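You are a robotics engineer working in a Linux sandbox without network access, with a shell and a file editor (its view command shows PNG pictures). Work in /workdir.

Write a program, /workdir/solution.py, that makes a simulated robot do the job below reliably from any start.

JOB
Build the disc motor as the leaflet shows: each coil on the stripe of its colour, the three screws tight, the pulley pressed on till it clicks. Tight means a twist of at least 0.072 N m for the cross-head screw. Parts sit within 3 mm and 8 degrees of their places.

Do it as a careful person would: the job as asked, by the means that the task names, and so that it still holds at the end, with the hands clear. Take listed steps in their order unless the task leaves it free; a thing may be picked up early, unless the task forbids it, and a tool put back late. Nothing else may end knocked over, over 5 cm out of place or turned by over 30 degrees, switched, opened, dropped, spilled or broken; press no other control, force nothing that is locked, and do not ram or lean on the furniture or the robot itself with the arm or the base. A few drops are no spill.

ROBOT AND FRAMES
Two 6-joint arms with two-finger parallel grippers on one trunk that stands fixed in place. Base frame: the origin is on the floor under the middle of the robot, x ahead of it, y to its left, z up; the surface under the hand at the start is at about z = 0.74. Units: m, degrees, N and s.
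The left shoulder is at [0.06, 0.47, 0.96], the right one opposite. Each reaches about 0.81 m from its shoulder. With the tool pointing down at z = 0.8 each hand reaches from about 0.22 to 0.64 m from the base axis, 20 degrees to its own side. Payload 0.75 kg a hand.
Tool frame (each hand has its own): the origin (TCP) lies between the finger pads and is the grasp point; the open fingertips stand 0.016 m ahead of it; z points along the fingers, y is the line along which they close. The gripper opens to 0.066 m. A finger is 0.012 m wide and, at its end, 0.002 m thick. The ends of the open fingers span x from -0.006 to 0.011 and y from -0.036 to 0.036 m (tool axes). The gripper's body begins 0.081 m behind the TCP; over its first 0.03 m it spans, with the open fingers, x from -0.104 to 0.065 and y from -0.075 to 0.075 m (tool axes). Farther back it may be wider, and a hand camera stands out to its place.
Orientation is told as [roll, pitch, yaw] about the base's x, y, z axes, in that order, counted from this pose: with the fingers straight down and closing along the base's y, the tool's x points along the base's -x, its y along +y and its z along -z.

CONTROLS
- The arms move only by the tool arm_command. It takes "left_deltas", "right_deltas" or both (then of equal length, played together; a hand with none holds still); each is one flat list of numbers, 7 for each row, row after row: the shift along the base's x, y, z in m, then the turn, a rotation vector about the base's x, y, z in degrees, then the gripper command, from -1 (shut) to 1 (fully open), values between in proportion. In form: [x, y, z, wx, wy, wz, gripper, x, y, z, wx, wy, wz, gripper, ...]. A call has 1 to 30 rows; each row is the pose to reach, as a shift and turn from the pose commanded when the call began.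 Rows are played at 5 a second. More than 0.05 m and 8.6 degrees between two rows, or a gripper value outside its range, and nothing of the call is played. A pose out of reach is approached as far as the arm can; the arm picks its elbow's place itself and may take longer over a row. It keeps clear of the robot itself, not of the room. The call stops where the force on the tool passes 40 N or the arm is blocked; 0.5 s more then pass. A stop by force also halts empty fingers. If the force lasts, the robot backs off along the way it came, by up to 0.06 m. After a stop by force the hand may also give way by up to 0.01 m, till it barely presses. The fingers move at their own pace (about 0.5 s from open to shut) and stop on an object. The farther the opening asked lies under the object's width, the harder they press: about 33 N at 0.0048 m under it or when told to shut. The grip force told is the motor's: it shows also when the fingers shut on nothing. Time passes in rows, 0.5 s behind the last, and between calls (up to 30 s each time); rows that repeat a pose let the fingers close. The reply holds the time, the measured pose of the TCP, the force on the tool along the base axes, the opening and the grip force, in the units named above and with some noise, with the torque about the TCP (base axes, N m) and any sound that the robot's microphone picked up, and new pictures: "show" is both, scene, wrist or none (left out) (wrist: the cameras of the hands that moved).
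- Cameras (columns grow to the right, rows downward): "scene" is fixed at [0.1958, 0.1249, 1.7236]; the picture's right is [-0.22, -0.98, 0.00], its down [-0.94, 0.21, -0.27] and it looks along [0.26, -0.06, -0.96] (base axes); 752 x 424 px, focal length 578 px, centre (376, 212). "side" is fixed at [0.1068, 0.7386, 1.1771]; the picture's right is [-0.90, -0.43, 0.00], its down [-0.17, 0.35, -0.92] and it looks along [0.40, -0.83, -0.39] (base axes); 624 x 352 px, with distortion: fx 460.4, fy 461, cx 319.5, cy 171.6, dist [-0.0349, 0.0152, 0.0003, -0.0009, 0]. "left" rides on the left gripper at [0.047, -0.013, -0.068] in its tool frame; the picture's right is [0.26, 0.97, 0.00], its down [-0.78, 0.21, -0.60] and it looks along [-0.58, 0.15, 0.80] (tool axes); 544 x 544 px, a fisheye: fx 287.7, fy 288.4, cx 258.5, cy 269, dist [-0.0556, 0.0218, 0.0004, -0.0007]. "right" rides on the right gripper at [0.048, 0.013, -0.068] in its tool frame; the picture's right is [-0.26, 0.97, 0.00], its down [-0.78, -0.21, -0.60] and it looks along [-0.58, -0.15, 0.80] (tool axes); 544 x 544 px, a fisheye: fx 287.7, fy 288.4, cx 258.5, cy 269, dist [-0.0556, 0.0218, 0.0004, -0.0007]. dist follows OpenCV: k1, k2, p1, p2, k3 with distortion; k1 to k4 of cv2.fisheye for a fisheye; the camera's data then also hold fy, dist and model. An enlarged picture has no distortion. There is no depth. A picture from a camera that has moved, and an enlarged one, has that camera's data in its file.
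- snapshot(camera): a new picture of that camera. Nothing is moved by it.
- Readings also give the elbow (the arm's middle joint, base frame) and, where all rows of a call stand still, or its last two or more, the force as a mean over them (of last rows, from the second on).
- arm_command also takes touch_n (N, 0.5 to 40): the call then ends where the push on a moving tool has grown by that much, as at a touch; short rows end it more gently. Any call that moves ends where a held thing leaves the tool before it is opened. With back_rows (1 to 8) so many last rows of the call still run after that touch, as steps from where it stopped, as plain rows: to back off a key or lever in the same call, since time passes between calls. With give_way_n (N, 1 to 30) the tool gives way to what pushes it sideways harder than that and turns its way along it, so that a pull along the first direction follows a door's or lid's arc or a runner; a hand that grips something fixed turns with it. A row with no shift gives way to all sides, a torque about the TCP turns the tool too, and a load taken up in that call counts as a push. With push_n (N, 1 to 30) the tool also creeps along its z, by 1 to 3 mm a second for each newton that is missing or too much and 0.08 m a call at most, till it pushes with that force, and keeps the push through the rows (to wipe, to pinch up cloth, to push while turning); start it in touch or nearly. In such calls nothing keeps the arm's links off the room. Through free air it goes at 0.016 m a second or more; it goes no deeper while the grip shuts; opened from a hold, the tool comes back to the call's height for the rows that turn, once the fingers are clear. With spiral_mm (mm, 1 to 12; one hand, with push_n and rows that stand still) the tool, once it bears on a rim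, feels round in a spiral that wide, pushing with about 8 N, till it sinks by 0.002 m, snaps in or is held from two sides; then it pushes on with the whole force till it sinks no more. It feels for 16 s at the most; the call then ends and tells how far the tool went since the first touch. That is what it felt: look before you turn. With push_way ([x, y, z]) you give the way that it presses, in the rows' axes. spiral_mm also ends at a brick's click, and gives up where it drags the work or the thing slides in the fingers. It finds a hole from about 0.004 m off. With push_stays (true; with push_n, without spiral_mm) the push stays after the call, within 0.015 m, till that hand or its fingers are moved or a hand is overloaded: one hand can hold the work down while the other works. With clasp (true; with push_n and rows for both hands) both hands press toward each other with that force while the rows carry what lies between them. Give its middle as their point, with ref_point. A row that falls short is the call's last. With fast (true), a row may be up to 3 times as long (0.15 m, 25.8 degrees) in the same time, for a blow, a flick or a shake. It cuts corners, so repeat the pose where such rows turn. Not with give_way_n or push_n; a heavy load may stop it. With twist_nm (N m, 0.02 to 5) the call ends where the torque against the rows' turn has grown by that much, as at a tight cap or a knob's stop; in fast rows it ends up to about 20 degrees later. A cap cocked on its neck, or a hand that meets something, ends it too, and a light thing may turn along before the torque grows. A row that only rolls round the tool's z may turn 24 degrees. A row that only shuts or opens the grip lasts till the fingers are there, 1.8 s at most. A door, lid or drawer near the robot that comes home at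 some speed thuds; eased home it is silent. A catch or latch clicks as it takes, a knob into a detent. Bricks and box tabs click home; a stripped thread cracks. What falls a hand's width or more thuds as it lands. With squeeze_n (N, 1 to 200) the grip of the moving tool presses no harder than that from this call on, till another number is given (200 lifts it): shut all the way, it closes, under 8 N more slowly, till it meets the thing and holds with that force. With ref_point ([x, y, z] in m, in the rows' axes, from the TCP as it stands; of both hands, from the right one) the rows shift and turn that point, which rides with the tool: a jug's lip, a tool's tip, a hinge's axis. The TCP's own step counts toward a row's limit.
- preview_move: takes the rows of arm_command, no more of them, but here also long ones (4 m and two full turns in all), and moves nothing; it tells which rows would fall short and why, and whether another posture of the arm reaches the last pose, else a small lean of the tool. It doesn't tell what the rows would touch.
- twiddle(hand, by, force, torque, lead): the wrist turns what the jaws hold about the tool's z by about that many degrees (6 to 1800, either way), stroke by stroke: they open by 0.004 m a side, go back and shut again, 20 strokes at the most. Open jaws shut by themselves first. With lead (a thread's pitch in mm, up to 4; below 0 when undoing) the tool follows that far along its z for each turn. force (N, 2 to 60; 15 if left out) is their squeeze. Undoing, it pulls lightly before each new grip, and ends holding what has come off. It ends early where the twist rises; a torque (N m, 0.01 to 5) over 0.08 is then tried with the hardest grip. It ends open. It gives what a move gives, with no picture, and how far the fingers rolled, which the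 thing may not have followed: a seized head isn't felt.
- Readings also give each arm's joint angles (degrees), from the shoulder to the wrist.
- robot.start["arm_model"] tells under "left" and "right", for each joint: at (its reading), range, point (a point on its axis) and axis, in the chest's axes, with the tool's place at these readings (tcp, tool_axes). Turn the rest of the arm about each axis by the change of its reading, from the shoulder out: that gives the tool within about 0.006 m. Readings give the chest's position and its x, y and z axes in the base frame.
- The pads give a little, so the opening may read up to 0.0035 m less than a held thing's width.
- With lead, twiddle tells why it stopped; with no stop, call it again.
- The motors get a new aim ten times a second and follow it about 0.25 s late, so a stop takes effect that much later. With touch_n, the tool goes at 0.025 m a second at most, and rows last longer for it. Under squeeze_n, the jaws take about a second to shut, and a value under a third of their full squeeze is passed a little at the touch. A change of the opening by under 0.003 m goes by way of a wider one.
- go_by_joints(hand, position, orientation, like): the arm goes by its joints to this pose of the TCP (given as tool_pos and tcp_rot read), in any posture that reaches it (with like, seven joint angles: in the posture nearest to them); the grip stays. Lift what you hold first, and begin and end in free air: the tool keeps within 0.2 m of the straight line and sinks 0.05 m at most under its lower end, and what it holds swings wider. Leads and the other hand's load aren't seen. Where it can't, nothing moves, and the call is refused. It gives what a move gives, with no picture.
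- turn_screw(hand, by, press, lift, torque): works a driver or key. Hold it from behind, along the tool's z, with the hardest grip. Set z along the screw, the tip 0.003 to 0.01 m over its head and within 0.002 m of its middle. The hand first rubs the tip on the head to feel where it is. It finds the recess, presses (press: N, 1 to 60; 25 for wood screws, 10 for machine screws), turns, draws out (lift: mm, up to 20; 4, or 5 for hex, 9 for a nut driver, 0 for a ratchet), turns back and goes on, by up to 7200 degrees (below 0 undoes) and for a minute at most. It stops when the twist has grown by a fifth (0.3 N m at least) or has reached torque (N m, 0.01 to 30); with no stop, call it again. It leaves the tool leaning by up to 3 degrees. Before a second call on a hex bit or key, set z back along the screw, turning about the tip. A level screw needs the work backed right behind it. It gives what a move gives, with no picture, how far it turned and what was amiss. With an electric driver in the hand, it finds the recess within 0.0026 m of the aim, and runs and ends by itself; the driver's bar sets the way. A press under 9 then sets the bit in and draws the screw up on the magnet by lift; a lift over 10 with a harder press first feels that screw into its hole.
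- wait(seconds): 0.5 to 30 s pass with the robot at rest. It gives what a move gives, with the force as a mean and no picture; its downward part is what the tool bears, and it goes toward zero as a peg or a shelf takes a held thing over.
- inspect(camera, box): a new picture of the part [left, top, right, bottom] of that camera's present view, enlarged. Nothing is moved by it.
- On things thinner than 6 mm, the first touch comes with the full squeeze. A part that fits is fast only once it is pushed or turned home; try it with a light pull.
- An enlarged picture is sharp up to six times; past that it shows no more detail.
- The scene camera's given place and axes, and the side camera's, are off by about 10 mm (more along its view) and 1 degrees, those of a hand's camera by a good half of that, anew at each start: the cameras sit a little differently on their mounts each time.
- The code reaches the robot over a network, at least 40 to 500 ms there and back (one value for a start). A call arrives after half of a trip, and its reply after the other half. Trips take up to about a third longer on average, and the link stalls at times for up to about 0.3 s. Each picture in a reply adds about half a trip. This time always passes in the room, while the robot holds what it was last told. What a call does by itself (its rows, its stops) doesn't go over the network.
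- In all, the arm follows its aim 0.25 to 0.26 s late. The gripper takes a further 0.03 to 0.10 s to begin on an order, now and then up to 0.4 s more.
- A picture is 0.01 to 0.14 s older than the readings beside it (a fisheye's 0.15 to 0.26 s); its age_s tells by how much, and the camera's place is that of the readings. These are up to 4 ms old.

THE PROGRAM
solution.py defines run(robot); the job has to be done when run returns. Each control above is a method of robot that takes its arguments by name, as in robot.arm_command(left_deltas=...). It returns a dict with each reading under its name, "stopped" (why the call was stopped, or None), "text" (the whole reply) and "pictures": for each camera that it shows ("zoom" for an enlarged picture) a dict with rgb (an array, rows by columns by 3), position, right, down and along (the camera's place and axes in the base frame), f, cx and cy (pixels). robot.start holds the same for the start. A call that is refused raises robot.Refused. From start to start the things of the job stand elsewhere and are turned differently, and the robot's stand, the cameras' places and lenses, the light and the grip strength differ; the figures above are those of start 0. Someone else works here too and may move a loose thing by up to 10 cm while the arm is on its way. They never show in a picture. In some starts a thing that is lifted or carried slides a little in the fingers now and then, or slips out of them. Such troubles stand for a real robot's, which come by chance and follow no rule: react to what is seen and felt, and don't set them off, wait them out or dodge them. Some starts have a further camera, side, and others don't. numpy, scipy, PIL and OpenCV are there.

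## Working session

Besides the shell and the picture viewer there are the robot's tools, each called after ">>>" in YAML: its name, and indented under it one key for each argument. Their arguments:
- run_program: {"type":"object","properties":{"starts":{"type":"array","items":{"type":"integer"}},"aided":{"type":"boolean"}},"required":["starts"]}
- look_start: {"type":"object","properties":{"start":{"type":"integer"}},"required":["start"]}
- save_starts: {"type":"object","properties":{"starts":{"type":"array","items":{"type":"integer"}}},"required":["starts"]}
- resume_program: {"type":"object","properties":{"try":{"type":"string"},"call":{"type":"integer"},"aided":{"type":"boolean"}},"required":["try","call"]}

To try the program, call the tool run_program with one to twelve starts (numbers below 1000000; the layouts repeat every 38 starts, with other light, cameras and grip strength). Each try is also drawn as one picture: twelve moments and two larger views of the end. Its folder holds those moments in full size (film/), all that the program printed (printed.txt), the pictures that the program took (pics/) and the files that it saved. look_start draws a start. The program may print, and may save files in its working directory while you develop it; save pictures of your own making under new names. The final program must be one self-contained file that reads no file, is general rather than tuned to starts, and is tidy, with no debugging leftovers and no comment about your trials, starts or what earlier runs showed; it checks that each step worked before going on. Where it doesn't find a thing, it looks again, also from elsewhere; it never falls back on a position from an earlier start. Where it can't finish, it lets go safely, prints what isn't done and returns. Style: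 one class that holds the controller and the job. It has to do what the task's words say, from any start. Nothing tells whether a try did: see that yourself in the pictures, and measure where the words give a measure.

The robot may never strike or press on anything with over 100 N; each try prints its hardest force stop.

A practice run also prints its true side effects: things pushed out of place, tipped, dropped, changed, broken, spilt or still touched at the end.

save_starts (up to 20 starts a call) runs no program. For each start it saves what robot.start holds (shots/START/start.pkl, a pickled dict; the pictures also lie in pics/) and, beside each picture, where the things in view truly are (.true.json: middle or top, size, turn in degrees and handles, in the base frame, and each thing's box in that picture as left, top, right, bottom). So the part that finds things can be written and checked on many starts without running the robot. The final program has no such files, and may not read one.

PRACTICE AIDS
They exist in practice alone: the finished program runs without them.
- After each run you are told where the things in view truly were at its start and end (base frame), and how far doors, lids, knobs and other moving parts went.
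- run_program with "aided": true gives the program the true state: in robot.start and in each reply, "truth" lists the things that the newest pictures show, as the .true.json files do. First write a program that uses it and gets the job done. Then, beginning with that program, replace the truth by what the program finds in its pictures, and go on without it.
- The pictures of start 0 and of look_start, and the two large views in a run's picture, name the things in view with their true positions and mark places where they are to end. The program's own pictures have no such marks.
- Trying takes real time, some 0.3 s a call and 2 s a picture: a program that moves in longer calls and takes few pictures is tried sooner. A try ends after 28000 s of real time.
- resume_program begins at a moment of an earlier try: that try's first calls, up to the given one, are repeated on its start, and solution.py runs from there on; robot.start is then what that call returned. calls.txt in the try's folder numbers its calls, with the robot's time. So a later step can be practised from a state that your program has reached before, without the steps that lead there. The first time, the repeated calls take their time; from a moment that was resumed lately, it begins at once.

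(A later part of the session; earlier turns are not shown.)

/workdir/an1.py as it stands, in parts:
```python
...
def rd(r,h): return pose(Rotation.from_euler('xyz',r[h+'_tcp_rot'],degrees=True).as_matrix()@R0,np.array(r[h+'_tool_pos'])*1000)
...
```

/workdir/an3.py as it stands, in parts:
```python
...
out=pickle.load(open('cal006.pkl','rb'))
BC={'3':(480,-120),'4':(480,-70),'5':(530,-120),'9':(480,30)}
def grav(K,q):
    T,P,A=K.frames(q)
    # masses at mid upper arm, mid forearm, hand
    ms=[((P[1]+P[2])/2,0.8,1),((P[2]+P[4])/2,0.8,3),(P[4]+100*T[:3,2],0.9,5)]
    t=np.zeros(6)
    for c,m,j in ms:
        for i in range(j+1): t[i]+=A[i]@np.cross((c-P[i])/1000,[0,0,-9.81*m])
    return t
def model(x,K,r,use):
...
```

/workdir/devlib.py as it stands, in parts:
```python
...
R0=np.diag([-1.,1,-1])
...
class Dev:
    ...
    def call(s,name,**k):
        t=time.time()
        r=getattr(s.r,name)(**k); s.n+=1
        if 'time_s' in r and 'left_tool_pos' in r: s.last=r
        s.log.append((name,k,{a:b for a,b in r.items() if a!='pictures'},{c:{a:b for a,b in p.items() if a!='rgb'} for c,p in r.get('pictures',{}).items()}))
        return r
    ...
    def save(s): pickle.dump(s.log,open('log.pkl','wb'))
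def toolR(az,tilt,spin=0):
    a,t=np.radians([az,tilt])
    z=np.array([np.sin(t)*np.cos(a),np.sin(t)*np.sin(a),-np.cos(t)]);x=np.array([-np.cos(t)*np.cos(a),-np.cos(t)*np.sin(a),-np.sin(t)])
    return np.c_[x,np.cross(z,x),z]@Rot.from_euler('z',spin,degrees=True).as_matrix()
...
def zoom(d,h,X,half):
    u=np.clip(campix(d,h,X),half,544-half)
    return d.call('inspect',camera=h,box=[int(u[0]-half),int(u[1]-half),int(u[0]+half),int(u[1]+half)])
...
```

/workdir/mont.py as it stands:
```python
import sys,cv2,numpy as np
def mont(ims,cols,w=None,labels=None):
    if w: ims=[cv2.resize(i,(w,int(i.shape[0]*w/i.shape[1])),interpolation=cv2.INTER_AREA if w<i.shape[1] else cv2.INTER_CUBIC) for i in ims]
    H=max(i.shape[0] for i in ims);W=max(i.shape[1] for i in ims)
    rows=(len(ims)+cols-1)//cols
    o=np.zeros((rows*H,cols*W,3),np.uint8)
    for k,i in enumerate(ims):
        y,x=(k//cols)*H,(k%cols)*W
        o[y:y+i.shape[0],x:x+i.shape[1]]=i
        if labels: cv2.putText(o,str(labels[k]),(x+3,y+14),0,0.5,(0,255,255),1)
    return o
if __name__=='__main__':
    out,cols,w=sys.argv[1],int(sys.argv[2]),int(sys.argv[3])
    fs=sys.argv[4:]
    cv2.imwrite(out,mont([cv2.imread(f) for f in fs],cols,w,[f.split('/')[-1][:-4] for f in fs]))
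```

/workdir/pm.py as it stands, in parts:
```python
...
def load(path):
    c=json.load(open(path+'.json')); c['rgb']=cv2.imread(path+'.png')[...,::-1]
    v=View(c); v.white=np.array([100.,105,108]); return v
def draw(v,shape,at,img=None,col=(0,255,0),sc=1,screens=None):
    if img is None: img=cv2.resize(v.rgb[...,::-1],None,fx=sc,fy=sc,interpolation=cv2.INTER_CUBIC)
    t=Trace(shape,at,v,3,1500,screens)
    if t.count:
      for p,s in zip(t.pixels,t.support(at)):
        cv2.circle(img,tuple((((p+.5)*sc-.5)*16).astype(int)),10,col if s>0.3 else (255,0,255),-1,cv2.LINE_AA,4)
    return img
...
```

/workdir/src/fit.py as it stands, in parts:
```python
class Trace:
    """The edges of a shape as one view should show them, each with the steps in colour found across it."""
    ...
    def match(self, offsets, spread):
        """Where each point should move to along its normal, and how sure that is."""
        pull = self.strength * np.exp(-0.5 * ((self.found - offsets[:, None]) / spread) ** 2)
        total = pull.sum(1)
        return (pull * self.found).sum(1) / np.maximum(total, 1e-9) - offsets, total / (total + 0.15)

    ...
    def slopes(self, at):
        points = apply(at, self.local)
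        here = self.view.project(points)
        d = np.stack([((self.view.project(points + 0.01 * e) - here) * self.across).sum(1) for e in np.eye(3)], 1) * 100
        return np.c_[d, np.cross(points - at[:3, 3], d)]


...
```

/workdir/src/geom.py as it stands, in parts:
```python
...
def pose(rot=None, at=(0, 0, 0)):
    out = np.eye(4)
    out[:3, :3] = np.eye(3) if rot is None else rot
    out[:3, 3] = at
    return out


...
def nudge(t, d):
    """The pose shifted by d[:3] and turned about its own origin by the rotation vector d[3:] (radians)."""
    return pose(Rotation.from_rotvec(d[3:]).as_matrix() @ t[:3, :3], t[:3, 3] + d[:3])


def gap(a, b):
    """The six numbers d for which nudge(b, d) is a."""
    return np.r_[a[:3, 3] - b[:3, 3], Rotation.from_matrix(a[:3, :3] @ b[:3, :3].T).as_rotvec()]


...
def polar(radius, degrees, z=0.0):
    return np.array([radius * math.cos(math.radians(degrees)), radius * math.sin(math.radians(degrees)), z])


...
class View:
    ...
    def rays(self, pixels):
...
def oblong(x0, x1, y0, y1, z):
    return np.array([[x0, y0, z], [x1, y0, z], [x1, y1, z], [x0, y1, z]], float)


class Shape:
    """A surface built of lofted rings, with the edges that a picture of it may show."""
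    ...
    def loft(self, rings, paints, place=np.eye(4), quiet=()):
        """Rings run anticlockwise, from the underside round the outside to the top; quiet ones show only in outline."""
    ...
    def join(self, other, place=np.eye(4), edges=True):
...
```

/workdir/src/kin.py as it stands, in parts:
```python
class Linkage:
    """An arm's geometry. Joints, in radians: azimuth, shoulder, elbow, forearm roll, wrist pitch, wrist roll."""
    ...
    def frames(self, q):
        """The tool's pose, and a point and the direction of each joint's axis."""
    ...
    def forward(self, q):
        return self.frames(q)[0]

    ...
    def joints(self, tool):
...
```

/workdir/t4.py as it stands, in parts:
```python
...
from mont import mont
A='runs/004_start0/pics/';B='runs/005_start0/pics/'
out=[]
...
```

View /workdir/v/a.png

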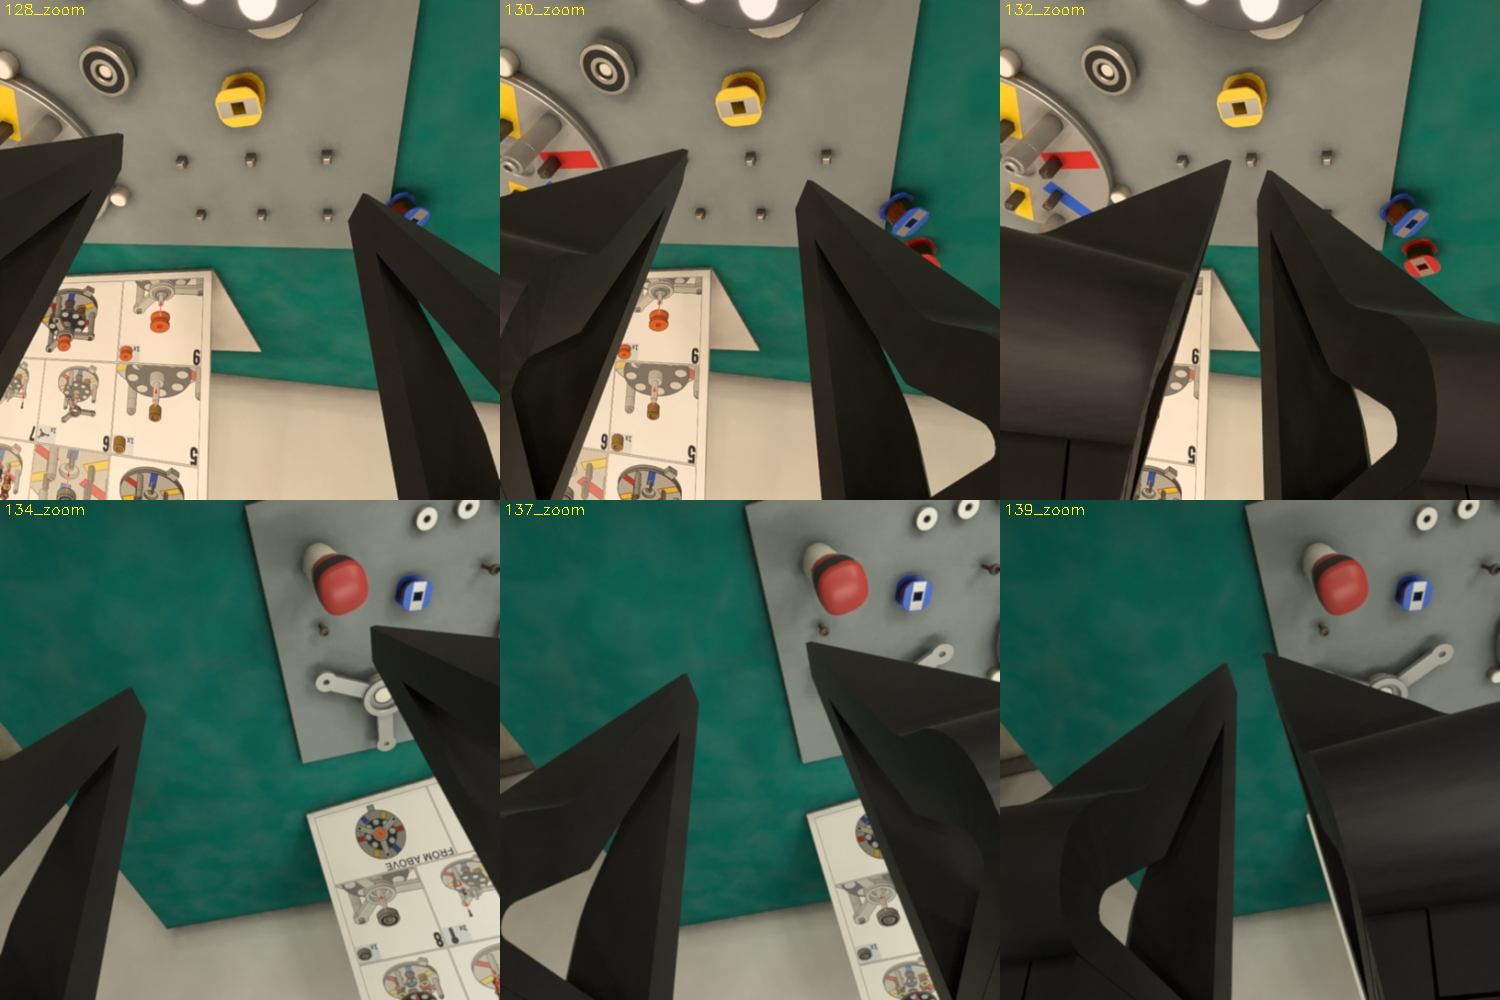

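```bash
cd /workdir && python3 - <<'E'
import json,glob,collections,numpy as np
for s in range(26):
    T={}
    for f in glob.glob(f'/workdir/shots/{s}/pics/*.true.json'):
        J=json.load(open(f))
        for t in (J if isinstance(J,list) else J.get('things',[])):
            T[t['name']]=t
    for n in ('motor base','motor kit board'):
        if n in T: print(s,{k:v for k,v in T[n].items() if k!='box'})
    B=np.array(T['three-armed end plate']['centre'][:2])*1000+(-41,190)
    d=[min(np.hypot(*(B+o-(60,470))),np.hypot(*(B+o-(60,-470)))) for o in ((0,0),(64,0),(-32,55.4),(-32,-55.4))]
    print('  ',s,B,np.round(d))
E
grep -h "base" runs/005_start0/printed.txt | head -3
```

```text
0 {'name': 'motor kit board', 'centre': [0.45, -0.07, 0.766], 'size': [0.57, 0.28, 0.052], 'yaw': -90.0, 'tilt': 0, 'foot_top_z': [0.74, 0.792]}
   0 [480. -70.] [580. 628. 598. 519.]
1 {'name': 'motor base', 'centre': [0.471, -0.17, 0.78], 'size': [0.15, 0.169, 0.063], 'yaw': -90.0, 'tilt': 0, 'foot_top_z': [0.749, 0.812]}
   1 [ 480. -170.] [516. 569. 526. 459.]
   2 [ 480. -170.] [516. 569. 526. 459.]
   3 [ 480. -120.] [547. 597. 561. 487.]
4 {'name': 'motor base', 'centre': [0.471, -0.07, 0.78], 'size': [0.15, 0.169, 0.063], 'yaw': -90.0, 'tilt': 0, 'foot_top_z': [0.749, 0.812]}
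   4 [480. -70.] [580. 628. 598. 519.]
   5 [ 530. -120.] [586. 638. 597. 528.]
   6 [ 480. -170.] [516. 569. 526. 459.]
   7 [ 480. -170.] [516. 569. 526. 459.]
   8 [480. -70.] [580. 628. 598. 519.]
   9 [480.  30.] [608. 654. 546. 590.]
   10 [ 480. -170.] [516. 569. 526. 459.]
   11 [480. -70.] [580. 628. 598. 519.]
   12 [480. -70.] [580. 628. 598. 519.]
   13 [480. -70.] [580. 628. 598. 519.]
   14 [480. -70.] [580. 628. 598. 519.]
   15 [480. -70.] [580. 628. 598. 519.]
16 {'name': 'motor base', 'centre': [0.421, -0.17, 0.78], 'size': [0.15, 0.169, 0.063], 'yaw': -90.0, 'tilt': 0, 'foot_top_z': [0.749, 0.812]}
16 {'name': 'motor kit board', 'centre': [0.4, -0.17, 0.766], 'size': [0.57, 0.28, 0.052], 'yaw': -90.0, 'tilt': 0, 'foot_top_z': [0.74, 0.792]}
   16 [ 430. -170.] [476. 528. 490. 417.]
   17 [480. -70.] [580. 628. 598. 519.]
   18 [480. -70.] [580. 628. 598. 519.]
   19 [ 480. -120.] [547. 597. 561. 487.]
   20 [480. -70.] [580. 628. 598. 519.]
   21 [ 480. -120.] [547. 597. 561. 487.]
   22 [ 480. -220.] [489. 545. 494. 434.]
23 {'name': 'motor base', 'centre': [0.471, -0.17, 0.78], 'size': [0.15, 0.169, 0.063], 'yaw': -90.0, 'tilt': 0, 'foot_top_z': [0.749, 0.812]}
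23 {'name': 'motor kit board', 'centre': [0.45, -0.17, 0.766], 'size': [0.57, 0.28, 0.052], 'yaw': -90.0, 'tilt': 0, 'foot_top_z': [0.74, 0.792]}
   23 [ 480. -170.] [516. 569. 526. 459.]
   24 [ 480. -170.] [516. 569. 526. 459.]
   25 [480. -70.] [580. 628. 598. 519.]
```

```bash
cd /workdir && ls runs/005_start0/pics/*.png | tr '\n' ' ' | sed 's#runs/005_start0/pics/##g'; python3 mont.py v/a.png 4 400 $(ls runs/005_start0/pics/*.png | tail -12)
```

```text
000_left.png 000_right.png 000_scene.png 000_side.png 006_right.png 007_zoom.png 013_right.png 014_zoom.png 020_zoom.png 021_zoom.png 022_zoom.png 028_right.png 029_zoom.png 035_zoom.png 041_zoom.png 047_zoom.png 053_zoom.png 059_right.png 060_zoom.png 061_zoom.png 062_zoom.png 070_left.png 071_zoom.png 077_zoom.png 083_zoom.png 089_zoom.png 095_zoom.png 101_zoom.png 107_zoom.png 113_zoom.png 120_left.png 121_zoom.png 125_zoom.png 126_zoom.png 128_zoom.png 130_zoom.png 132_zoom.png 135_zoom.png 136_zoom.png 137_zoom.png 138_side.png 
```

View /workdir/v/a.png

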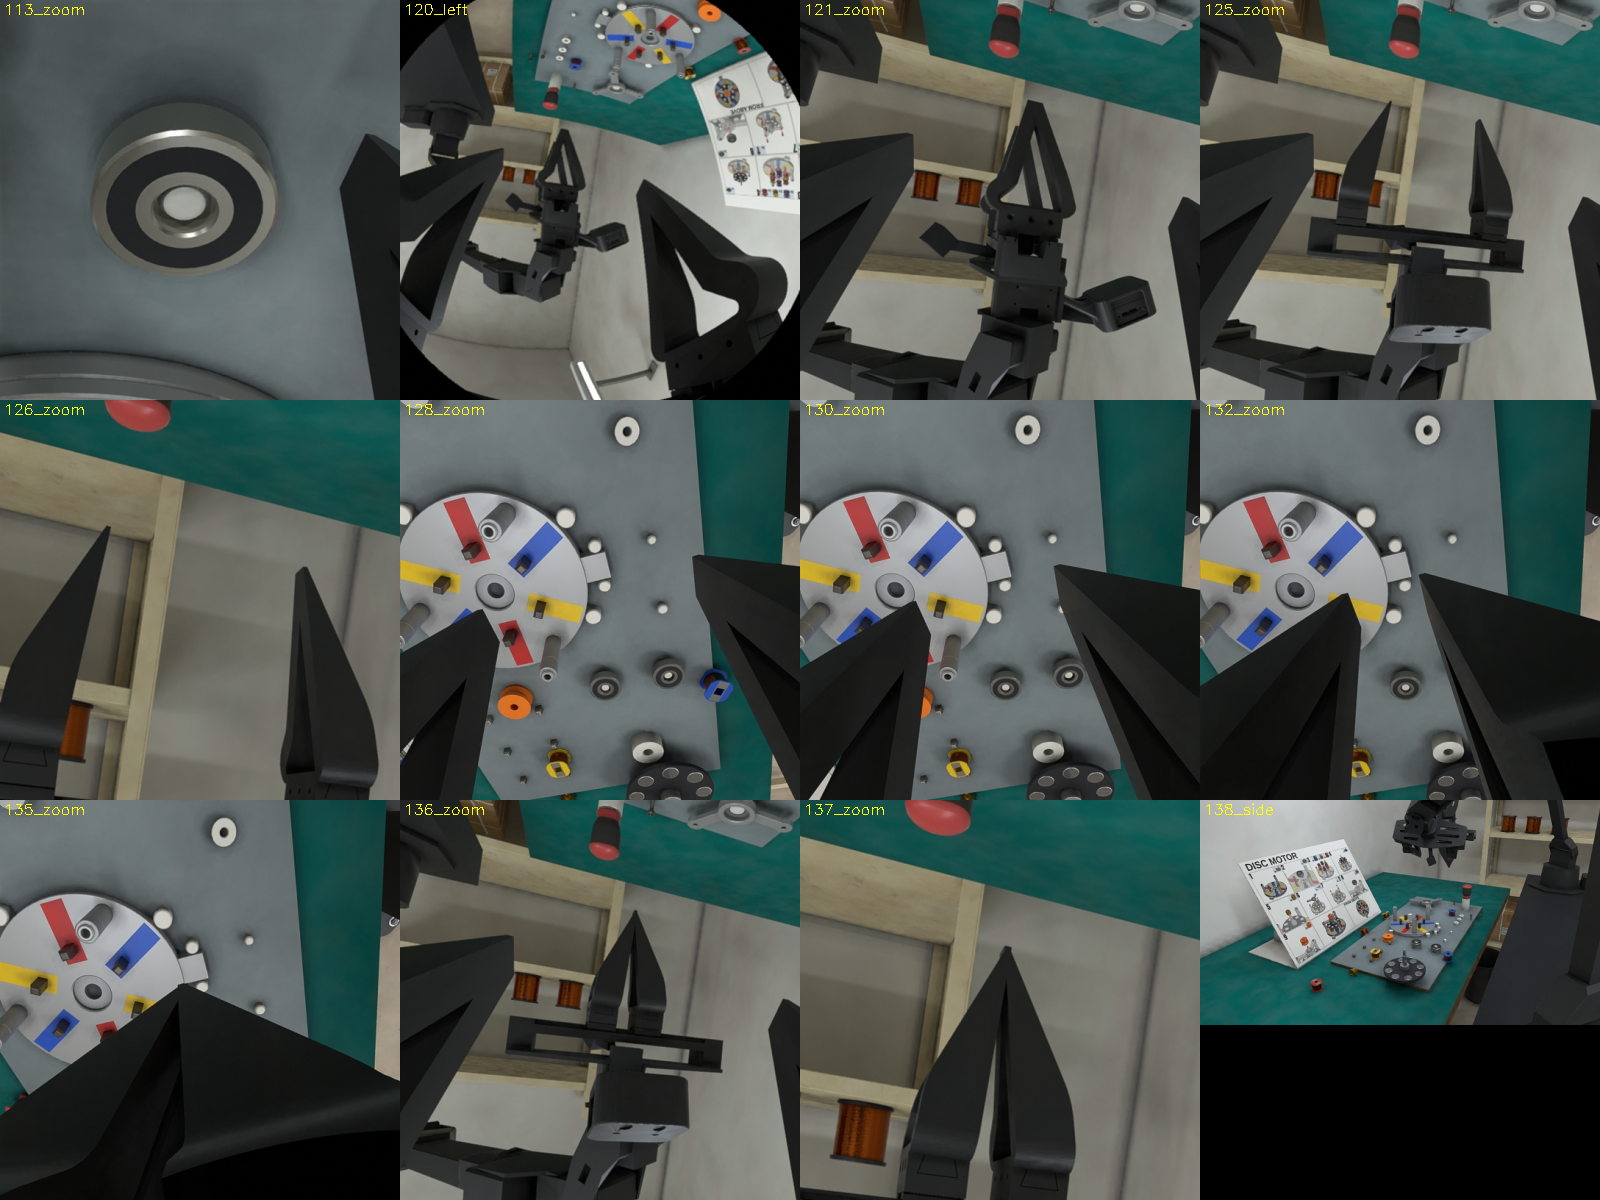

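```bash
cd /workdir && cat > an4.py <<'E'
from an3 import *
# hand-eye per start for the right hand, then the finger zooms in true tool coordinates
def handeye(s,h='right'):
    rows,st=out[s]
    K=Linkage(st['arm_model'][h],np.array(st['chest position'])*1000)
    R=[r for r in rows if r['h']==h and r['score']>.4]; B=pose(None,(*BC[s],749))
    for r in R:
        r['q']=K.joints(r['tool']); r['M']=inv(r['tool'])@r['told']; r['g']=grav(K,r['q'])
    use=[1,0,1,0,0,0]
    def res(x): return np.r_[np.ravel([gap(model(x,K,r,use)@inv(r['told'])@r['Bt'],B)*[1,1,1,100,100,100] for r in R]),x*5,x[15:18]*30]
    x=least_squares(res,np.zeros(39)).x
    M=R[0]['M']; M=nudge(M,np.mean([gap(r['M'],M) for r in R],0))
    return M,nudge(M,np.r_[x[12:15]*1000,x[15:18]])
Z={}
for s in '3459':
    M0,M=handeye(s); run='runs/006_start'+s
    L=pickle.load(open(run+'/log.pkl','rb')); files=sorted(glob.glob(run+'/pics/*zoom.png'))
    zs=[(L[i-1][2],L[i][1]['camera']) for i in range(len(L)) if L[i][0]=='inspect']
    for f,(r,h) in zip(files,zs):
        if h=='right':
            v=load(f[:-4]); A=M@inv(M0)@inv(rd(r,h))@v.told
            Z.setdefault(s,[]).append((f,A,r[h+'_finger_gap']*1000))
    print(s,M[:3,3],[z[2] for z in Z[s]],v.size,v.focal)
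pickle.dump(Z,open('fz.pkl','wb'))
E
export OMP_NUM_THREADS=1; python3 an4.py; python3 - <<'E'
import cv2,numpy as np
a=[cv2.imread(f'/workdir/runs/006_start3/pics/{n}_zoom.png') for n in (134,137)]
a=[cv2.resize(np.clip((x/255.)**.5*255,0,255).astype('u1'),(800,800)) for x in a]
cv2.imwrite('/workdir/v/a.png',np.hstack(a))
E
```

```text
3 [ 50.63  11.94 -73.48] [66.0, 33.099999999999994, 9.799999999999999] [544 544] [399.4 399.4]
4 [ 47.47  13.57 -75.01] [66.10000000000001, 32.9, 9.9] [544 544] [399.4 399.4]
5 [ 51.85  17.98 -80.92] [65.69999999999999, 32.9, 10.4] [544 544] [399.4 399.4]
9 [ 39.74  11.66 -67.44] [65.8, 33.099999999999994, 9.9] [544 544] [399.4 399.4]
```

View /workdir/v/a.png

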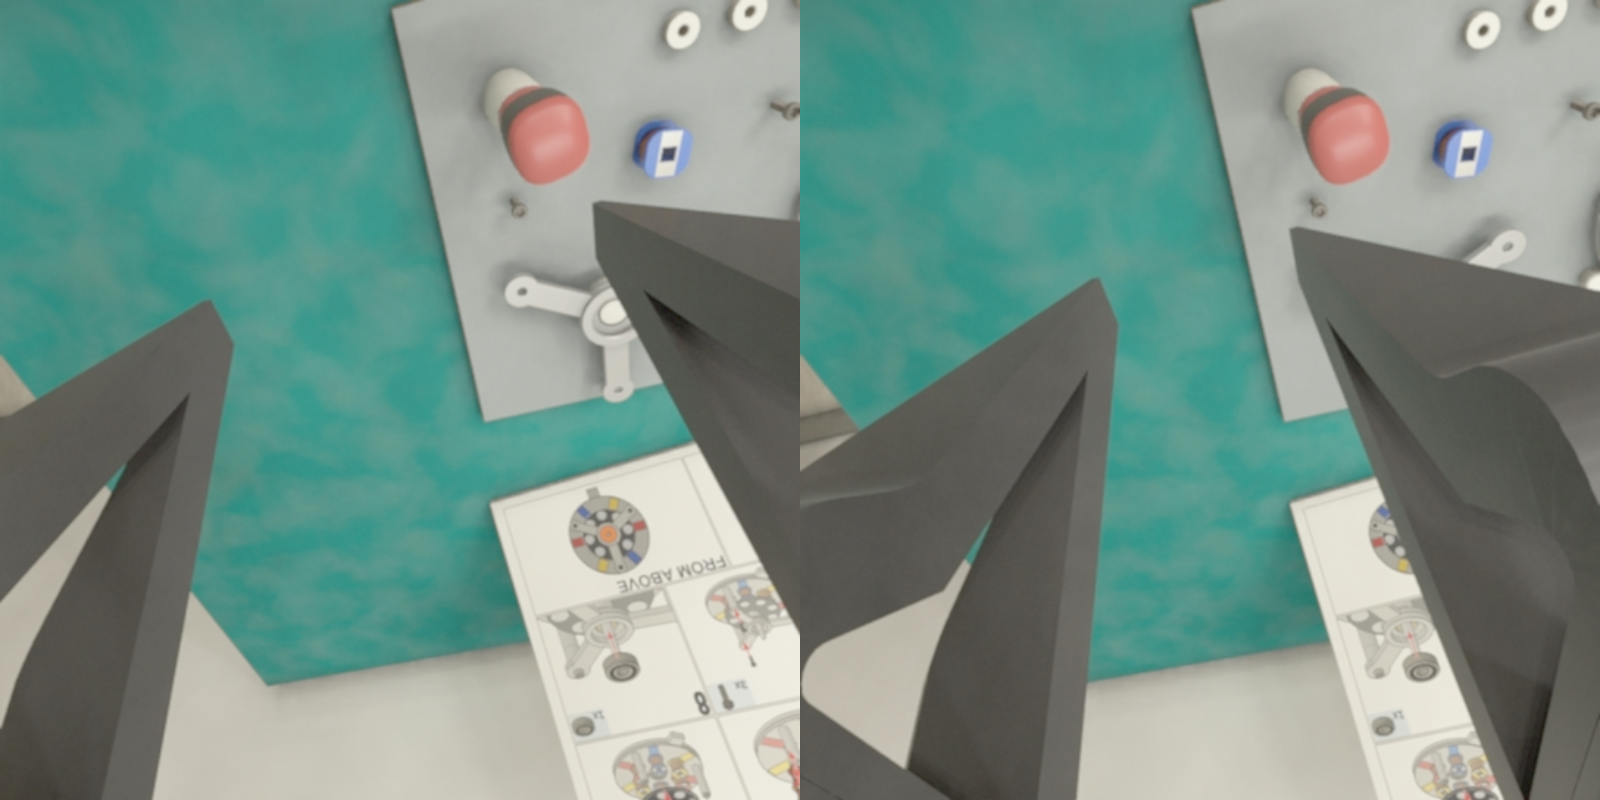

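```bash
cd /workdir && cat > an5.py <<'E'
from an1 import *
Z=pickle.load(open('fz.pkl','rb'))
V={s:[] for s in Z}
for s in Z:
    for f,A,g in Z[s]:
        v=load(f[:-4]); v.at=A; v.gap=g; V[s].append(v)
def tri(pts):
    # pts: (view, side, pixel)
    H=np.zeros((3,3));b=np.zeros(3);L=[]
    for v,side,p in pts:
        d=v.rays((np.array(p)+.5)*544/800-.5); o=v.at[:3,3].copy(); o[1]-=side*v.gap/2
        d=d*[1,side,1];o=o*[1,side,1]
        P=np.eye(3)-np.outer(d,d);H+=P;b+=P@o;L.append((P,o))
    x=np.linalg.solve(H,b); return x,np.array([np.linalg.norm(P@(x-o)) for P,o in L])
a,b=V['3'][:2]
print(tri([(a,-1,(209,300)),(b,-1,(298,278)),(a,1,(595,203)),(b,1,(491,229))]))
print(tri([(a,-1,(233,345)),(b,-1,(318,322)),(a,1,(598,258)),(b,1,(499,275))]))
print(tri([(a,1,(603,201)),(b,1,(500,227))]))
print('slot',tri([(a,-1,(189,394)),(b,-1,(287,372)),(a,1,(646,291)),(b,1,(527,318))]))
print('elbow',tri([(b,1,(640,378)),(b,-1,(140,483))]))
E
python3 an5.py
```

```text
(array([ 6.78,  0.87, 18.24]), array([0.32, 0.44, 0.57, 0.27]))
(array([-3.17,  0.81, 18.63]), array([0.78, 0.58, 0.6 , 0.95]))
(array([ 8.12,  2.06, 15.87]), array([0.01, 0.01]))
slot (array([0.01, 2.74, 0.24]), array([0.31, 0.4 , 0.62, 0.25]))
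elbow (array([ 13.09,   8.37, -32.35]), array([0.33, 0.33]))
```

```bash
cd /workdir && cat > an6.py <<'E'
from an1 import *
Z=pickle.load(open('fz.pkl','rb'))
V={s:[] for s in Z}
for s in Z:
    for f,A,g in Z[s]:
        v=load(f[:-4]); v.at=A; v.gap=g; V[s].append(v)
def fingers(p,g):
    s=Shape()
    for side,t in((1,'p'),(-1,'m')):
        q=lambda k:p[k]+p.get(k+t,0)
        def rect(x0,x1,yi,yo,z):
            y=sorted([side*(g/2+yi),side*(g/2+yo)]); return oblong(x0,x1,y[0],y[1],z)
        s.loft([rect(q('X0'),q('X1'),q('Yi'),q('Yo'),-28),rect(q('x0'),q('x1'),q('yi'),q('yo'),q('z')),rect(2,2,1,1,q('z'))],DARK,quiet=(0,))
    return s
p=dict(x0=-3.2,x1=6.8,yi=.5,yo=1.6,z=17.5,X0=-12,X1=13,Yi=5,Yo=19,zp=0,x0p=0,x1p=0,X0p=0,X1p=0)
names=list(p); n=len(names); S=list(V)
poses={s:np.eye(4) for s in S}
for srch in (25,15,8,4,3,3):
    N=n+6*len(S); x=np.zeros(N); T=[]
    for i,s in enumerate(S):
        for v in V[s]:
            sh=fingers(p,v.gap); t=Trace(sh,poses[s],v,srch,500); Sl=t.slopes(poses[s]); J=np.zeros((t.count,N)); J[:,n+6*i:n+6*i+6]=Sl
            for j,k in enumerate(names):
                d=(fingers({**p,k:p[k]+.01},v.gap).ends-sh.ends)/.01
                J[:,j]=((d[t.edge,0]*(1-t.share[:,None])+d[t.edge,1]*t.share[:,None])*Sl[:,:3]).sum(1)
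            T.append((t,J))
    x0=np.r_[np.zeros(n),np.ravel([gap(poses[s],np.eye(4)) for s in S])]
    W=np.diag(np.r_[np.ones(n)*.1,np.tile([25,25,2,3e4,3e4,3e4],len(S))])
    for sp in np.geomspace(srch/2,.8,8):
        H=W.copy(); g=-W@(x+x0)
        for t,J in T:
            m,w=t.match(J@x,sp); H+=(J.T*w)@J/sp**2*.3; g+=(J.T*w)@m/sp**2*.3
        x+=np.linalg.solve(H,g)
    for j,k in enumerate(names): p[k]+=x[j]
    for i,s in enumerate(S): poses[s]=nudge(poses[s],x[n+6*i:n+6*i+6])
sd=np.sqrt(np.diag(np.linalg.inv(H)))
print(' '.join(f'{k}={p[k]:.2f}({sd[j]:.2f})' for j,k in enumerate(names)))
for s in S: print(s,gap(poses[s],np.eye(4))*[1,1,1,57.3,57.3,57.3])
ims=[draw(v,fingers(p,v.gap),poses[s],img=np.clip((v.rgb[...,::-1]/255.)**.5*255,0,255).astype('u1').copy()) for s in('3','5') for v in V[s]]
cv2.imwrite('v/a.png',np.vstack([np.hstack(ims[:3]),np.hstack(ims[3:])]))
E
export OMP_NUM_THREADS=1; python3 an6.py
```

```text
x0=-1.65(0.17) x1=8.28(0.15) yi=0.06(0.04) yo=1.78(0.12) z=16.53(0.41) X0=-17.54(0.24) X1=17.25(0.16) Yi=4.54(0.06) Yo=21.66(0.20) zp=-0.76(0.30) x0p=0.41(0.21) x1p=0.47(0.13) X0p=0.10(0.22) X1p=0.13(0.07)
3 [-0.66  0.33  0.09  0.04  0.01 -0.37]
4 [ 0.6   0.38  0.17  0.12  0.09 -0.2 ]
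5 [-0.02  0.92 -0.14  0.09  0.1   0.  ]
9 [ 0.09  0.86 -0.2   0.36 -0.14  0.56]
```

View /workdir/v/a.png

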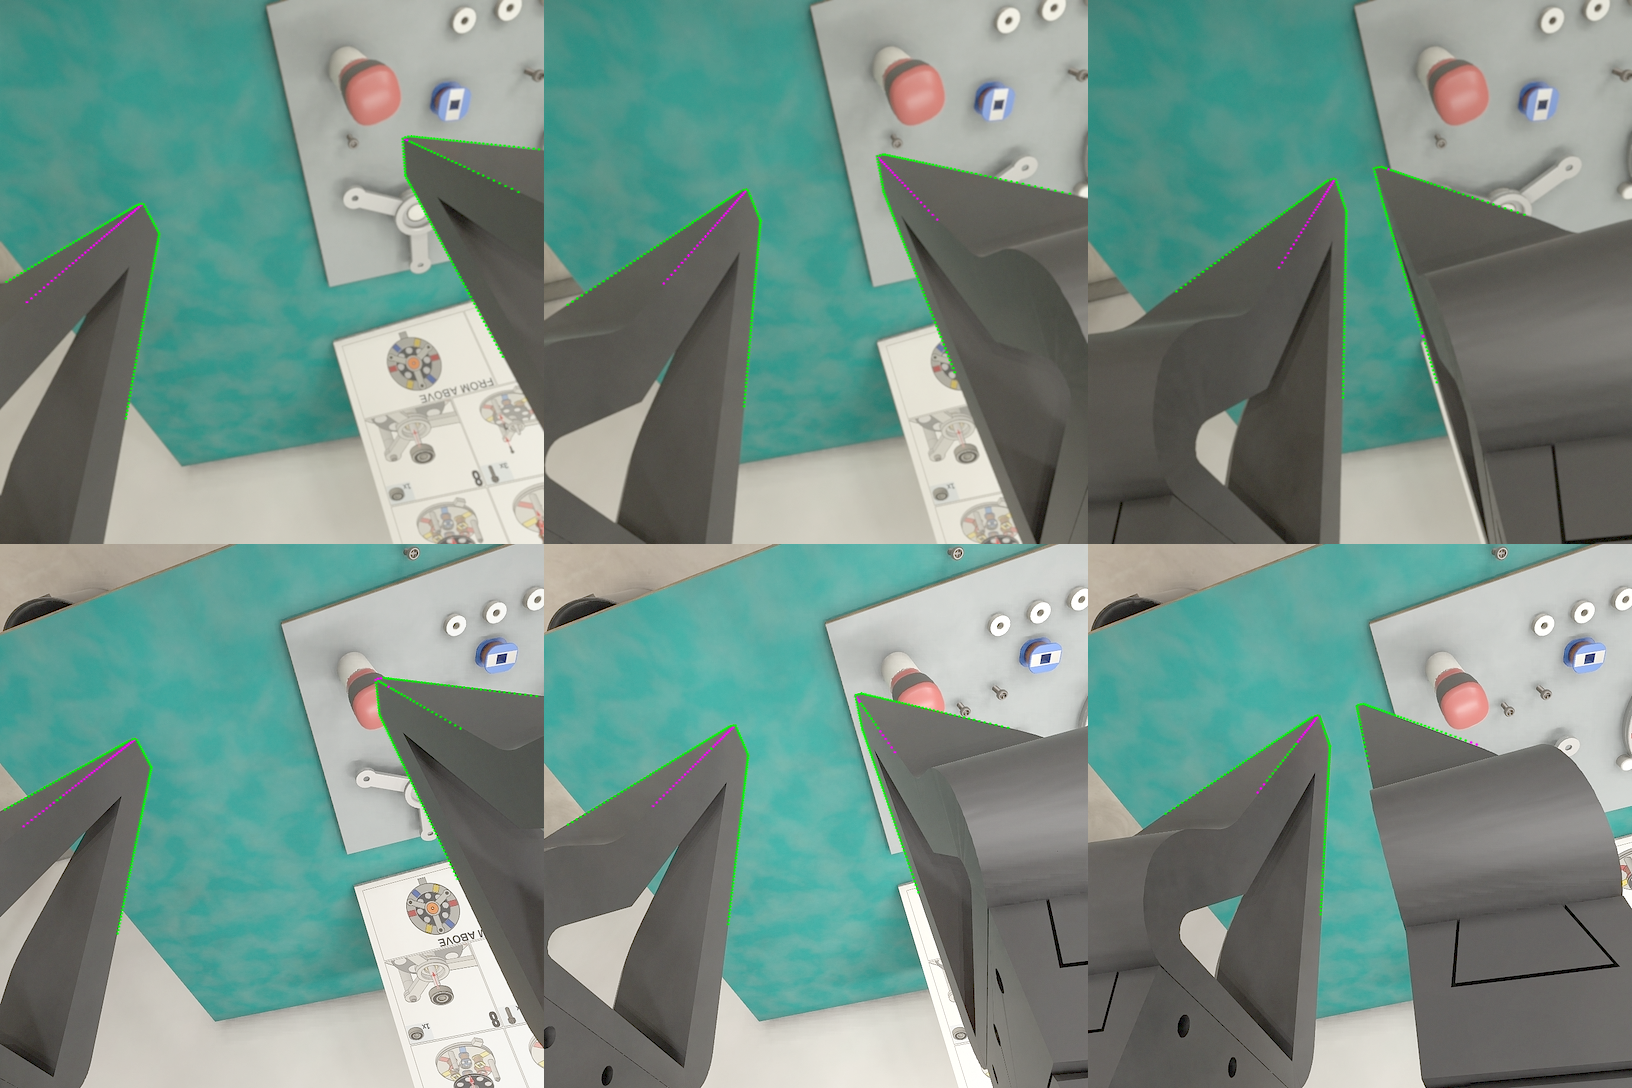

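```bash
cd /workdir && cat > an7.py <<'E'
from an1 import *
from an3 import grav
for run in sorted(glob.glob('runs/006*')):
    L=pickle.load(open(run+'/log.pkl','rb')); st=L[-1][2]
    for h in ('right',):
        K=Linkage(st['arm_model'][h],np.array(st['chest position'])*1000)
        D=[]
        for name,k,r,_ in L[:-1]:
            if name=='arm_command' and h+'_deltas' in k and not r['stopped']:
                d=np.array(k[h+'_deltas']).reshape(-1,7)[-1]
                q=K.joints(rd(r,h)); T,P,A=K.frames(q)
                F=np.array(r.get(h+'_mean force',r[h+'_wrist_force'])); Tq=np.array(r[h+'_wrist_torque'])
                tau=np.array([A[j]@(np.cross((T[:3,3]-P[j])/1000,F)+Tq) for j in range(6)])
                D.append((np.r_[d[:3]*1000,np.radians(d[3:6])],q,tau,grav(K,q)))
        def lag(x):
            c=nudge(rd(st,h),x*[1,1,1,.01,.01,.01]); o=[]
            for d,q,t,g in D:
                c=nudge(c,d); o.append(K.joints(c)-q)
            return np.array(o)
        Ta=np.array([d[2] for d in D]); G=np.array([d[3] for d in D])
        def res(x): return (np.degrees(lag(x[:6]))+Ta*x[6:12]-x[12:18]-G*x[18:24])
        f=least_squares(lambda x:np.r_[res(x).ravel(),x*1e-3],np.zeros(24))
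        x=f.x; print(run,'C0',x[:3],x[3:6]*.573,'\n  kp',57.3/x[6:12],'bias',x[12:18],'grav',x[18:24],'\n  rms',res(x).std(0),'lag sd',np.degrees(lag(x[:6])).std(0),'tau 10/90',np.percentile(Ta,10,0),np.percentile(Ta,90,0))
E
export OMP_NUM_THREADS=1; python3 an7.py
```

```text
runs/006_start3 C0 [0.8  0.09 3.5 ] [ 0.84 -0.77  1.34] 
  kp [  420.16 -4366.4    522.49  -798.81 -1148.55   -29.9 ] bias [-0.08 -0.82 -4.2   0.06 -0.53 -1.5 ] grav [-0.    0.02  1.12 -0.26 -0.94  0.  ] 
  rms [0.12 0.61 0.16 0.12 0.14 0.2 ] lag sd [0.13 0.62 0.34 0.13 0.19 0.21] tau 10/90 [-0.38 -0.14 -3.67 -0.15 -2.51 -0.05] [0.25 1.43 3.67 0.2  2.24 0.04]
runs/006_start4 C0 [1.59 2.68 8.24] [ 1.04 -1.07 -0.47] 
  kp [  238.61  -347.39   452.4    160.59 -1000.99   -23.79] bias [ 0.09 -0.5   3.71  0.07 -0.24  0.53] grav [ 0.   -0.03 -1.13 -0.65 -0.45  0.  ] 
  rms [0.16 0.61 0.21 0.16 0.18 0.21] lag sd [0.17 0.63 0.49 0.17 0.22 0.22] tau 10/90 [-0.35 -0.8  -3.93 -0.17 -2.55 -0.05] [0.39 1.54 4.34 0.11 2.84 0.03]
runs/006_start5 C0 [-1.15  0.78  5.57] [ 0.94 -0.67  0.48] 
  kp [  399.43 -1596.64   468.1    203.85  -688.83   -30.94] bias [ 0.11 -1.   -0.34  0.1  -0.23 -0.44] grav [-0.    0.02  0.05 -1.84 -0.47  0.  ] 
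  rms [0.1  0.6  0.16 0.11 0.19 0.2 ] lag sd [0.11 0.61 0.39 0.18 0.26 0.21] tau 10/90 [-0.33 -0.63 -3.62 -0.16 -2.45 -0.06] [0.32 1.7  3.63 0.11 2.44 0.03]
runs/006_start9 C0 [ 0.99  0.45 11.88] [ 1.06 -0.76  0.66] 
  kp [  709.33  -332.2    601.68   143.94 -1960.84  -355.11] bias [-0.06  0.02 -4.64  0.03  0.37 -0.8 ] grav [-0.   -0.18  1.05 -0.99 -1.11  0.  ] 
  rms [0.16 0.6  0.37 0.11 0.28 0.28] lag sd [0.17 0.66 0.47 0.16 0.3  0.28] tau 10/90 [-0.41 -0.78 -4.2  -0.14 -2.91 -0.04] [0.45 2.2  4.12 0.13 3.19 0.04]
```

```bash
cd /workdir && cat > e4.py <<'E'
def rd(r,h): return pose(Rotation.from_euler('xyz',r[h+'_tcp_rot'],degrees=True).as_matrix()@R0,np.array(r[h+'_tool_pos'])*1000)
def run(robot):
    np.set_printoptions(precision=2,suppress=True,linewidth=170)
    d=Dev(robot); st=robot.start; out=[]
    for h,sg in (('right',-1),('left',1)):
        K=Linkage(st['arm_model'][h],np.array(st['chest position'])*1000)
        for (rad,az,z,tilt,spin) in ((560,30,900,5,0),(420,20,880,0,90),(620,25,890,20,180-20)) if h=='right' else ((560,25,900,5,0),):
            T=pose(toolR(-sg*az,tilt,spin),K.shoulder*[1,1,0]+polar(rad,-sg*az,z))
            t0=d.last['time_s']
            r=d.call('go_by_joints',hand=h,position=list(T[:3,3]/1000),orientation=list(Rotation.from_matrix(T[:3,:3]@R0).as_euler('xyz',degrees=True)))
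            q0=K.joints(T); C=T
            print(h,'gbj',round(r['time_s']-t0,1),np.degrees(q0-K.joints(rd(r,h))),np.degrees(q0))
            if len(out)==0: print(r['text'][:300])
            b=np.radians([.2,.8,.6,.15,.3,.25]); rec=[]
            for k in list(range(1,9))+list(range(7,-9,-1))+list(range(-7,9))+[-8,-16,16,-4,12,-12]:
                q=q0+b*k/4*np.array([1,-1,1,1,-1,1]); N=K.forward(q); g=gap(N,C); C=N
                n=1 if abs(g[:3]).max()<30 else 3
                r=d.call('arm_command',**{h+'_deltas':[float(x) for i in range(1,n+1) for x in [*(g[:3]/1000*i/n),*np.degrees(g[3:]*i/n),1]]})
                rec.append(np.degrees(np.r_[q-q0,K.joints(rd(r,h))-q0]))
            out.append(np.array(rec))
    pickle.dump(out,open('stairs.pkl','wb')); d.save()
E
cat src/geom.py src/kin.py devlib.py e4.py > solution.py
```

```text
(no output)
```

>>> run_program:
  starts: [3,9]

```text
start 3: the program ran to its end; ended at 173 s after 188 calls; force stops 0; side effects: none; picture: runs/007_start3/film.png
truly, at the start (base frame, m): red coil middle [0.597, 0.196, 0.749], turned -149.0 degrees; yellow coil middle [0.442, 0.071, 0.758], turned 94.0 degrees; blue coil middle [0.411, -0.278, 0.758], turned -10.0 degrees; red coil middle [0.301, -0.122, 0.755], turned 136.0 degrees; yellow coil middle [0.584, -0.157, 0.758], turned -8.0 degrees; blue coil middle [0.542, 0.175, 0.755], turned 141.0 degrees; ball bearing middle [0.415, -0.005, 0.761], turned -90.0 degrees; ball bearing middle [0.355, -0.005, 0.761], turned -90.0 degrees; black magnet rotor middle [0.347, 0.091, 0.791], turned -87.0 degrees; brass spacer sleeve middle [0.361, -0.146, 0.755], turned 0.0 degrees; three-armed end plate middle [0.521, -0.31, 0.768], turned -90.0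 degrees; cross-head screw middle [0.406, -0.214, 0.759], turned 7.0 degrees; cross-head screw middle [0.313, 0.003, 0.759], turned -49.0 degrees; cross-head screw middle [0.422, -0.36, 0.759], turned 79.0 degrees; orange pulley middle [0.301, -0.29, 0.754], turned -178.0 degrees; stubby screwdriver middle [0.365, -0.358, 0.797], turned -84.0 degrees
truly, at the end (base frame, m): red coil middle [0.597, 0.196, 0.749], turned -149.0 degrees; yellow coil middle [0.442, 0.071, 0.758], turned 94.0 degrees; blue coil middle [0.411, -0.278, 0.758], turned -10.0 degrees; red coil middle [0.301, -0.122, 0.755], turned 136.0 degrees; yellow coil middle [0.584, -0.157, 0.758], turned -8.0 degrees; blue coil middle [0.542, 0.175, 0.755], turned 141.0 degrees; ball bearing middle [0.415, -0.005, 0.761], turned -90.0 degrees; ball bearing middle [0.355, -0.005, 0.761], turned -90.0 degrees; black magnet rotor middle [0.347, 0.091, 0.791], turned -87.0 degrees; brass spacer sleeve middle [0.361, -0.146, 0.755], turned 0.0 degrees; three-armed end plate middle [0.521, -0.31, 0.768], turned -90.0 degrees; cross-head screw middle [0.406, -0.214, 0.759], turned 7.0 degrees; cross-head screw middle [0.313, 0.003, 0.759], turned -49.0 degrees; cross-head screw middle [0.422, -0.36, 0.759], turned 79.0 degrees; orange pulley middle [0.301, -0.29, 0.754], turned -178.0 degrees; motor leaflet middle [0.757, -0.194, 0.873], turned -83.0 degrees
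right gbj 1.4 [ 0.14 -0.31 -1.1   0.02 -0.09 -0.37] [ 30.   -36.55  44.83   0.    76.72  -0.  ]
time_s: 1.4
left_tool_pos: [0.3268, 0.1332, 0.9968]
left_tcp_rot: [0.8, 0.6, -0.2]
left_wrist_force: [-0.9, 0.4, -0.6]
left_wrist_torque: [-0.2, -0.09, 0.01]
left_finger_gap: 0.0663
left_finger_force: 0.1
left_joint angles: [51.6, 15.1, 0.0, 82.1, 0.0, 83.9, 51.4]
left_elbow: [0.1448, 0.3622, 1.2356
right gbj 2.1 [-0.02 -1.76  0.14 -0.1  -0.28  0.53] [ 20.   -59.25  87.76   0.    61.49  90.  ]
right gbj 1.7 [ 0.01 -0.26 -1.12  0.2  -0.1  -0.08] [ 25.   -33.23  42.81  -0.    60.42 160.  ]
left gbj 1.5 [-0.34 -0.46 -0.91  0.09 -0.43  0.14] [-25.   -36.55  44.82   0.    76.73  -0.  ]

start 9: the program ran to its end; ended at 187 s after 188 calls; force stops 0; side effects: none; picture: runs/007_start9/film.png
truly, at the start (base frame, m): red coil middle [0.531, 0.204, 0.758], turned 58.0 degrees; yellow coil middle [0.559, 0.151, 0.758], turned -51.0 degrees; blue coil middle [0.652, 0.293, 0.749], turned 95.0 degrees; red coil middle [0.3, 0.146, 0.754], turned 99.0 degrees; yellow coil middle [0.563, 0.295, 0.758], turned 107.0 degrees; blue coil middle [0.301, 0.048, 0.755], turned 0.0 degrees; ball bearing middle [0.415, 0.145, 0.761], turned -90.0 degrees; ball bearing middle [0.355, 0.145, 0.761], turned -90.0 degrees; black magnet rotor middle [0.378, 0.267, 0.791], turned -46.0 degrees; brass spacer sleeve middle [0.325, -0.155, 0.755], turned 174.0 degrees; three-armed end plate middle [0.521, -0.16, 0.768], turned -90.0 degrees; cross-head screw middle [0.438, -0.211, 0.759], turned 103.0 degrees; cross-head screw middle [0.311, 0.001, 0.759], turned -62.0 degrees; cross-head screw middle [0.446, -0.25, 0.759], turned 52.0 degrees; orange pulley middle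 [0.425, -0.1, 0.757], turned -13.0 degrees; stubby screwdriver middle [0.365, -0.208, 0.797], turned -84.0 degrees
truly, at the end (base frame, m): red coil middle [0.531, 0.204, 0.758], turned 58.0 degrees; yellow coil middle [0.559, 0.151, 0.758], turned -51.0 degrees; blue coil middle [0.652, 0.293, 0.749], turned 95.0 degrees; red coil middle [0.3, 0.146, 0.754], turned 99.0 degrees; yellow coil middle [0.563, 0.295, 0.758], turned 107.0 degrees; blue coil middle [0.301, 0.048, 0.755], turned 0.0 degrees; ball bearing middle [0.415, 0.145, 0.761], turned -90.0 degrees; ball bearing middle [0.355, 0.145, 0.761], turned -90.0 degrees; black magnet rotor middle [0.378, 0.267, 0.791], turned -46.0 degrees; brass spacer sleeve middle [0.325, -0.155, 0.755], turned 174.0 degrees; three-armed end plate middle [0.521, -0.16, 0.768], turned -90.0 degrees; cross-head screw middle [0.438, -0.211, 0.759], turned 103.0 degrees; cross-head screw middle [0.311, 0.001, 0.759], turned -62.0 degrees; cross-head screw middle [0.446, -0.25, 0.759], turned 52.0 degrees; orange pulley middle [0.425, -0.1, 0.757], turned -13.0 degrees; motor leaflet middle [0.707, -0.037, 0.873], turned -90.0 degrees
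right gbj 1.6 [ 0.17 -0.17 -1.31  0.12  0.18 -0.36] [ 30.   -36.53  44.77   0.    76.75  -0.  ]
time_s: 1.6
left_tool_pos: [0.3011, 0.1862, 1.0857]
left_tcp_rot: [0.6, 0.5, 0.0]
left_wrist_force: [1.5, -1.4, 0.8]
left_wrist_torque: [0.07, 0.13, 0.01]
left_finger_gap: 0.0659
left_finger_force: 0.1
left_joint angles: [49.7, 3.3, 0.0, 81.1, 0.0, 96.4, 49.6]
left_elbow: [0.1077, 0.4098, 1.2582]
ri
right gbj 2.2 [-0.09 -1.59 -0.11  0.13 -0.1   0.45] [ 20.   -59.24  87.73   0.    61.51  90.  ]
right gbj 1.8 [ 0.02 -0.59 -0.57  0.02 -0.45  0.32] [ 25.   -33.21  42.76  -0.    60.45 160.  ]
left gbj 1.8 [-0.11 -0.18 -1.27 -0.22 -0.15  0.24] [-25.   -36.54  44.81  -0.    76.73  -0.  ]
```

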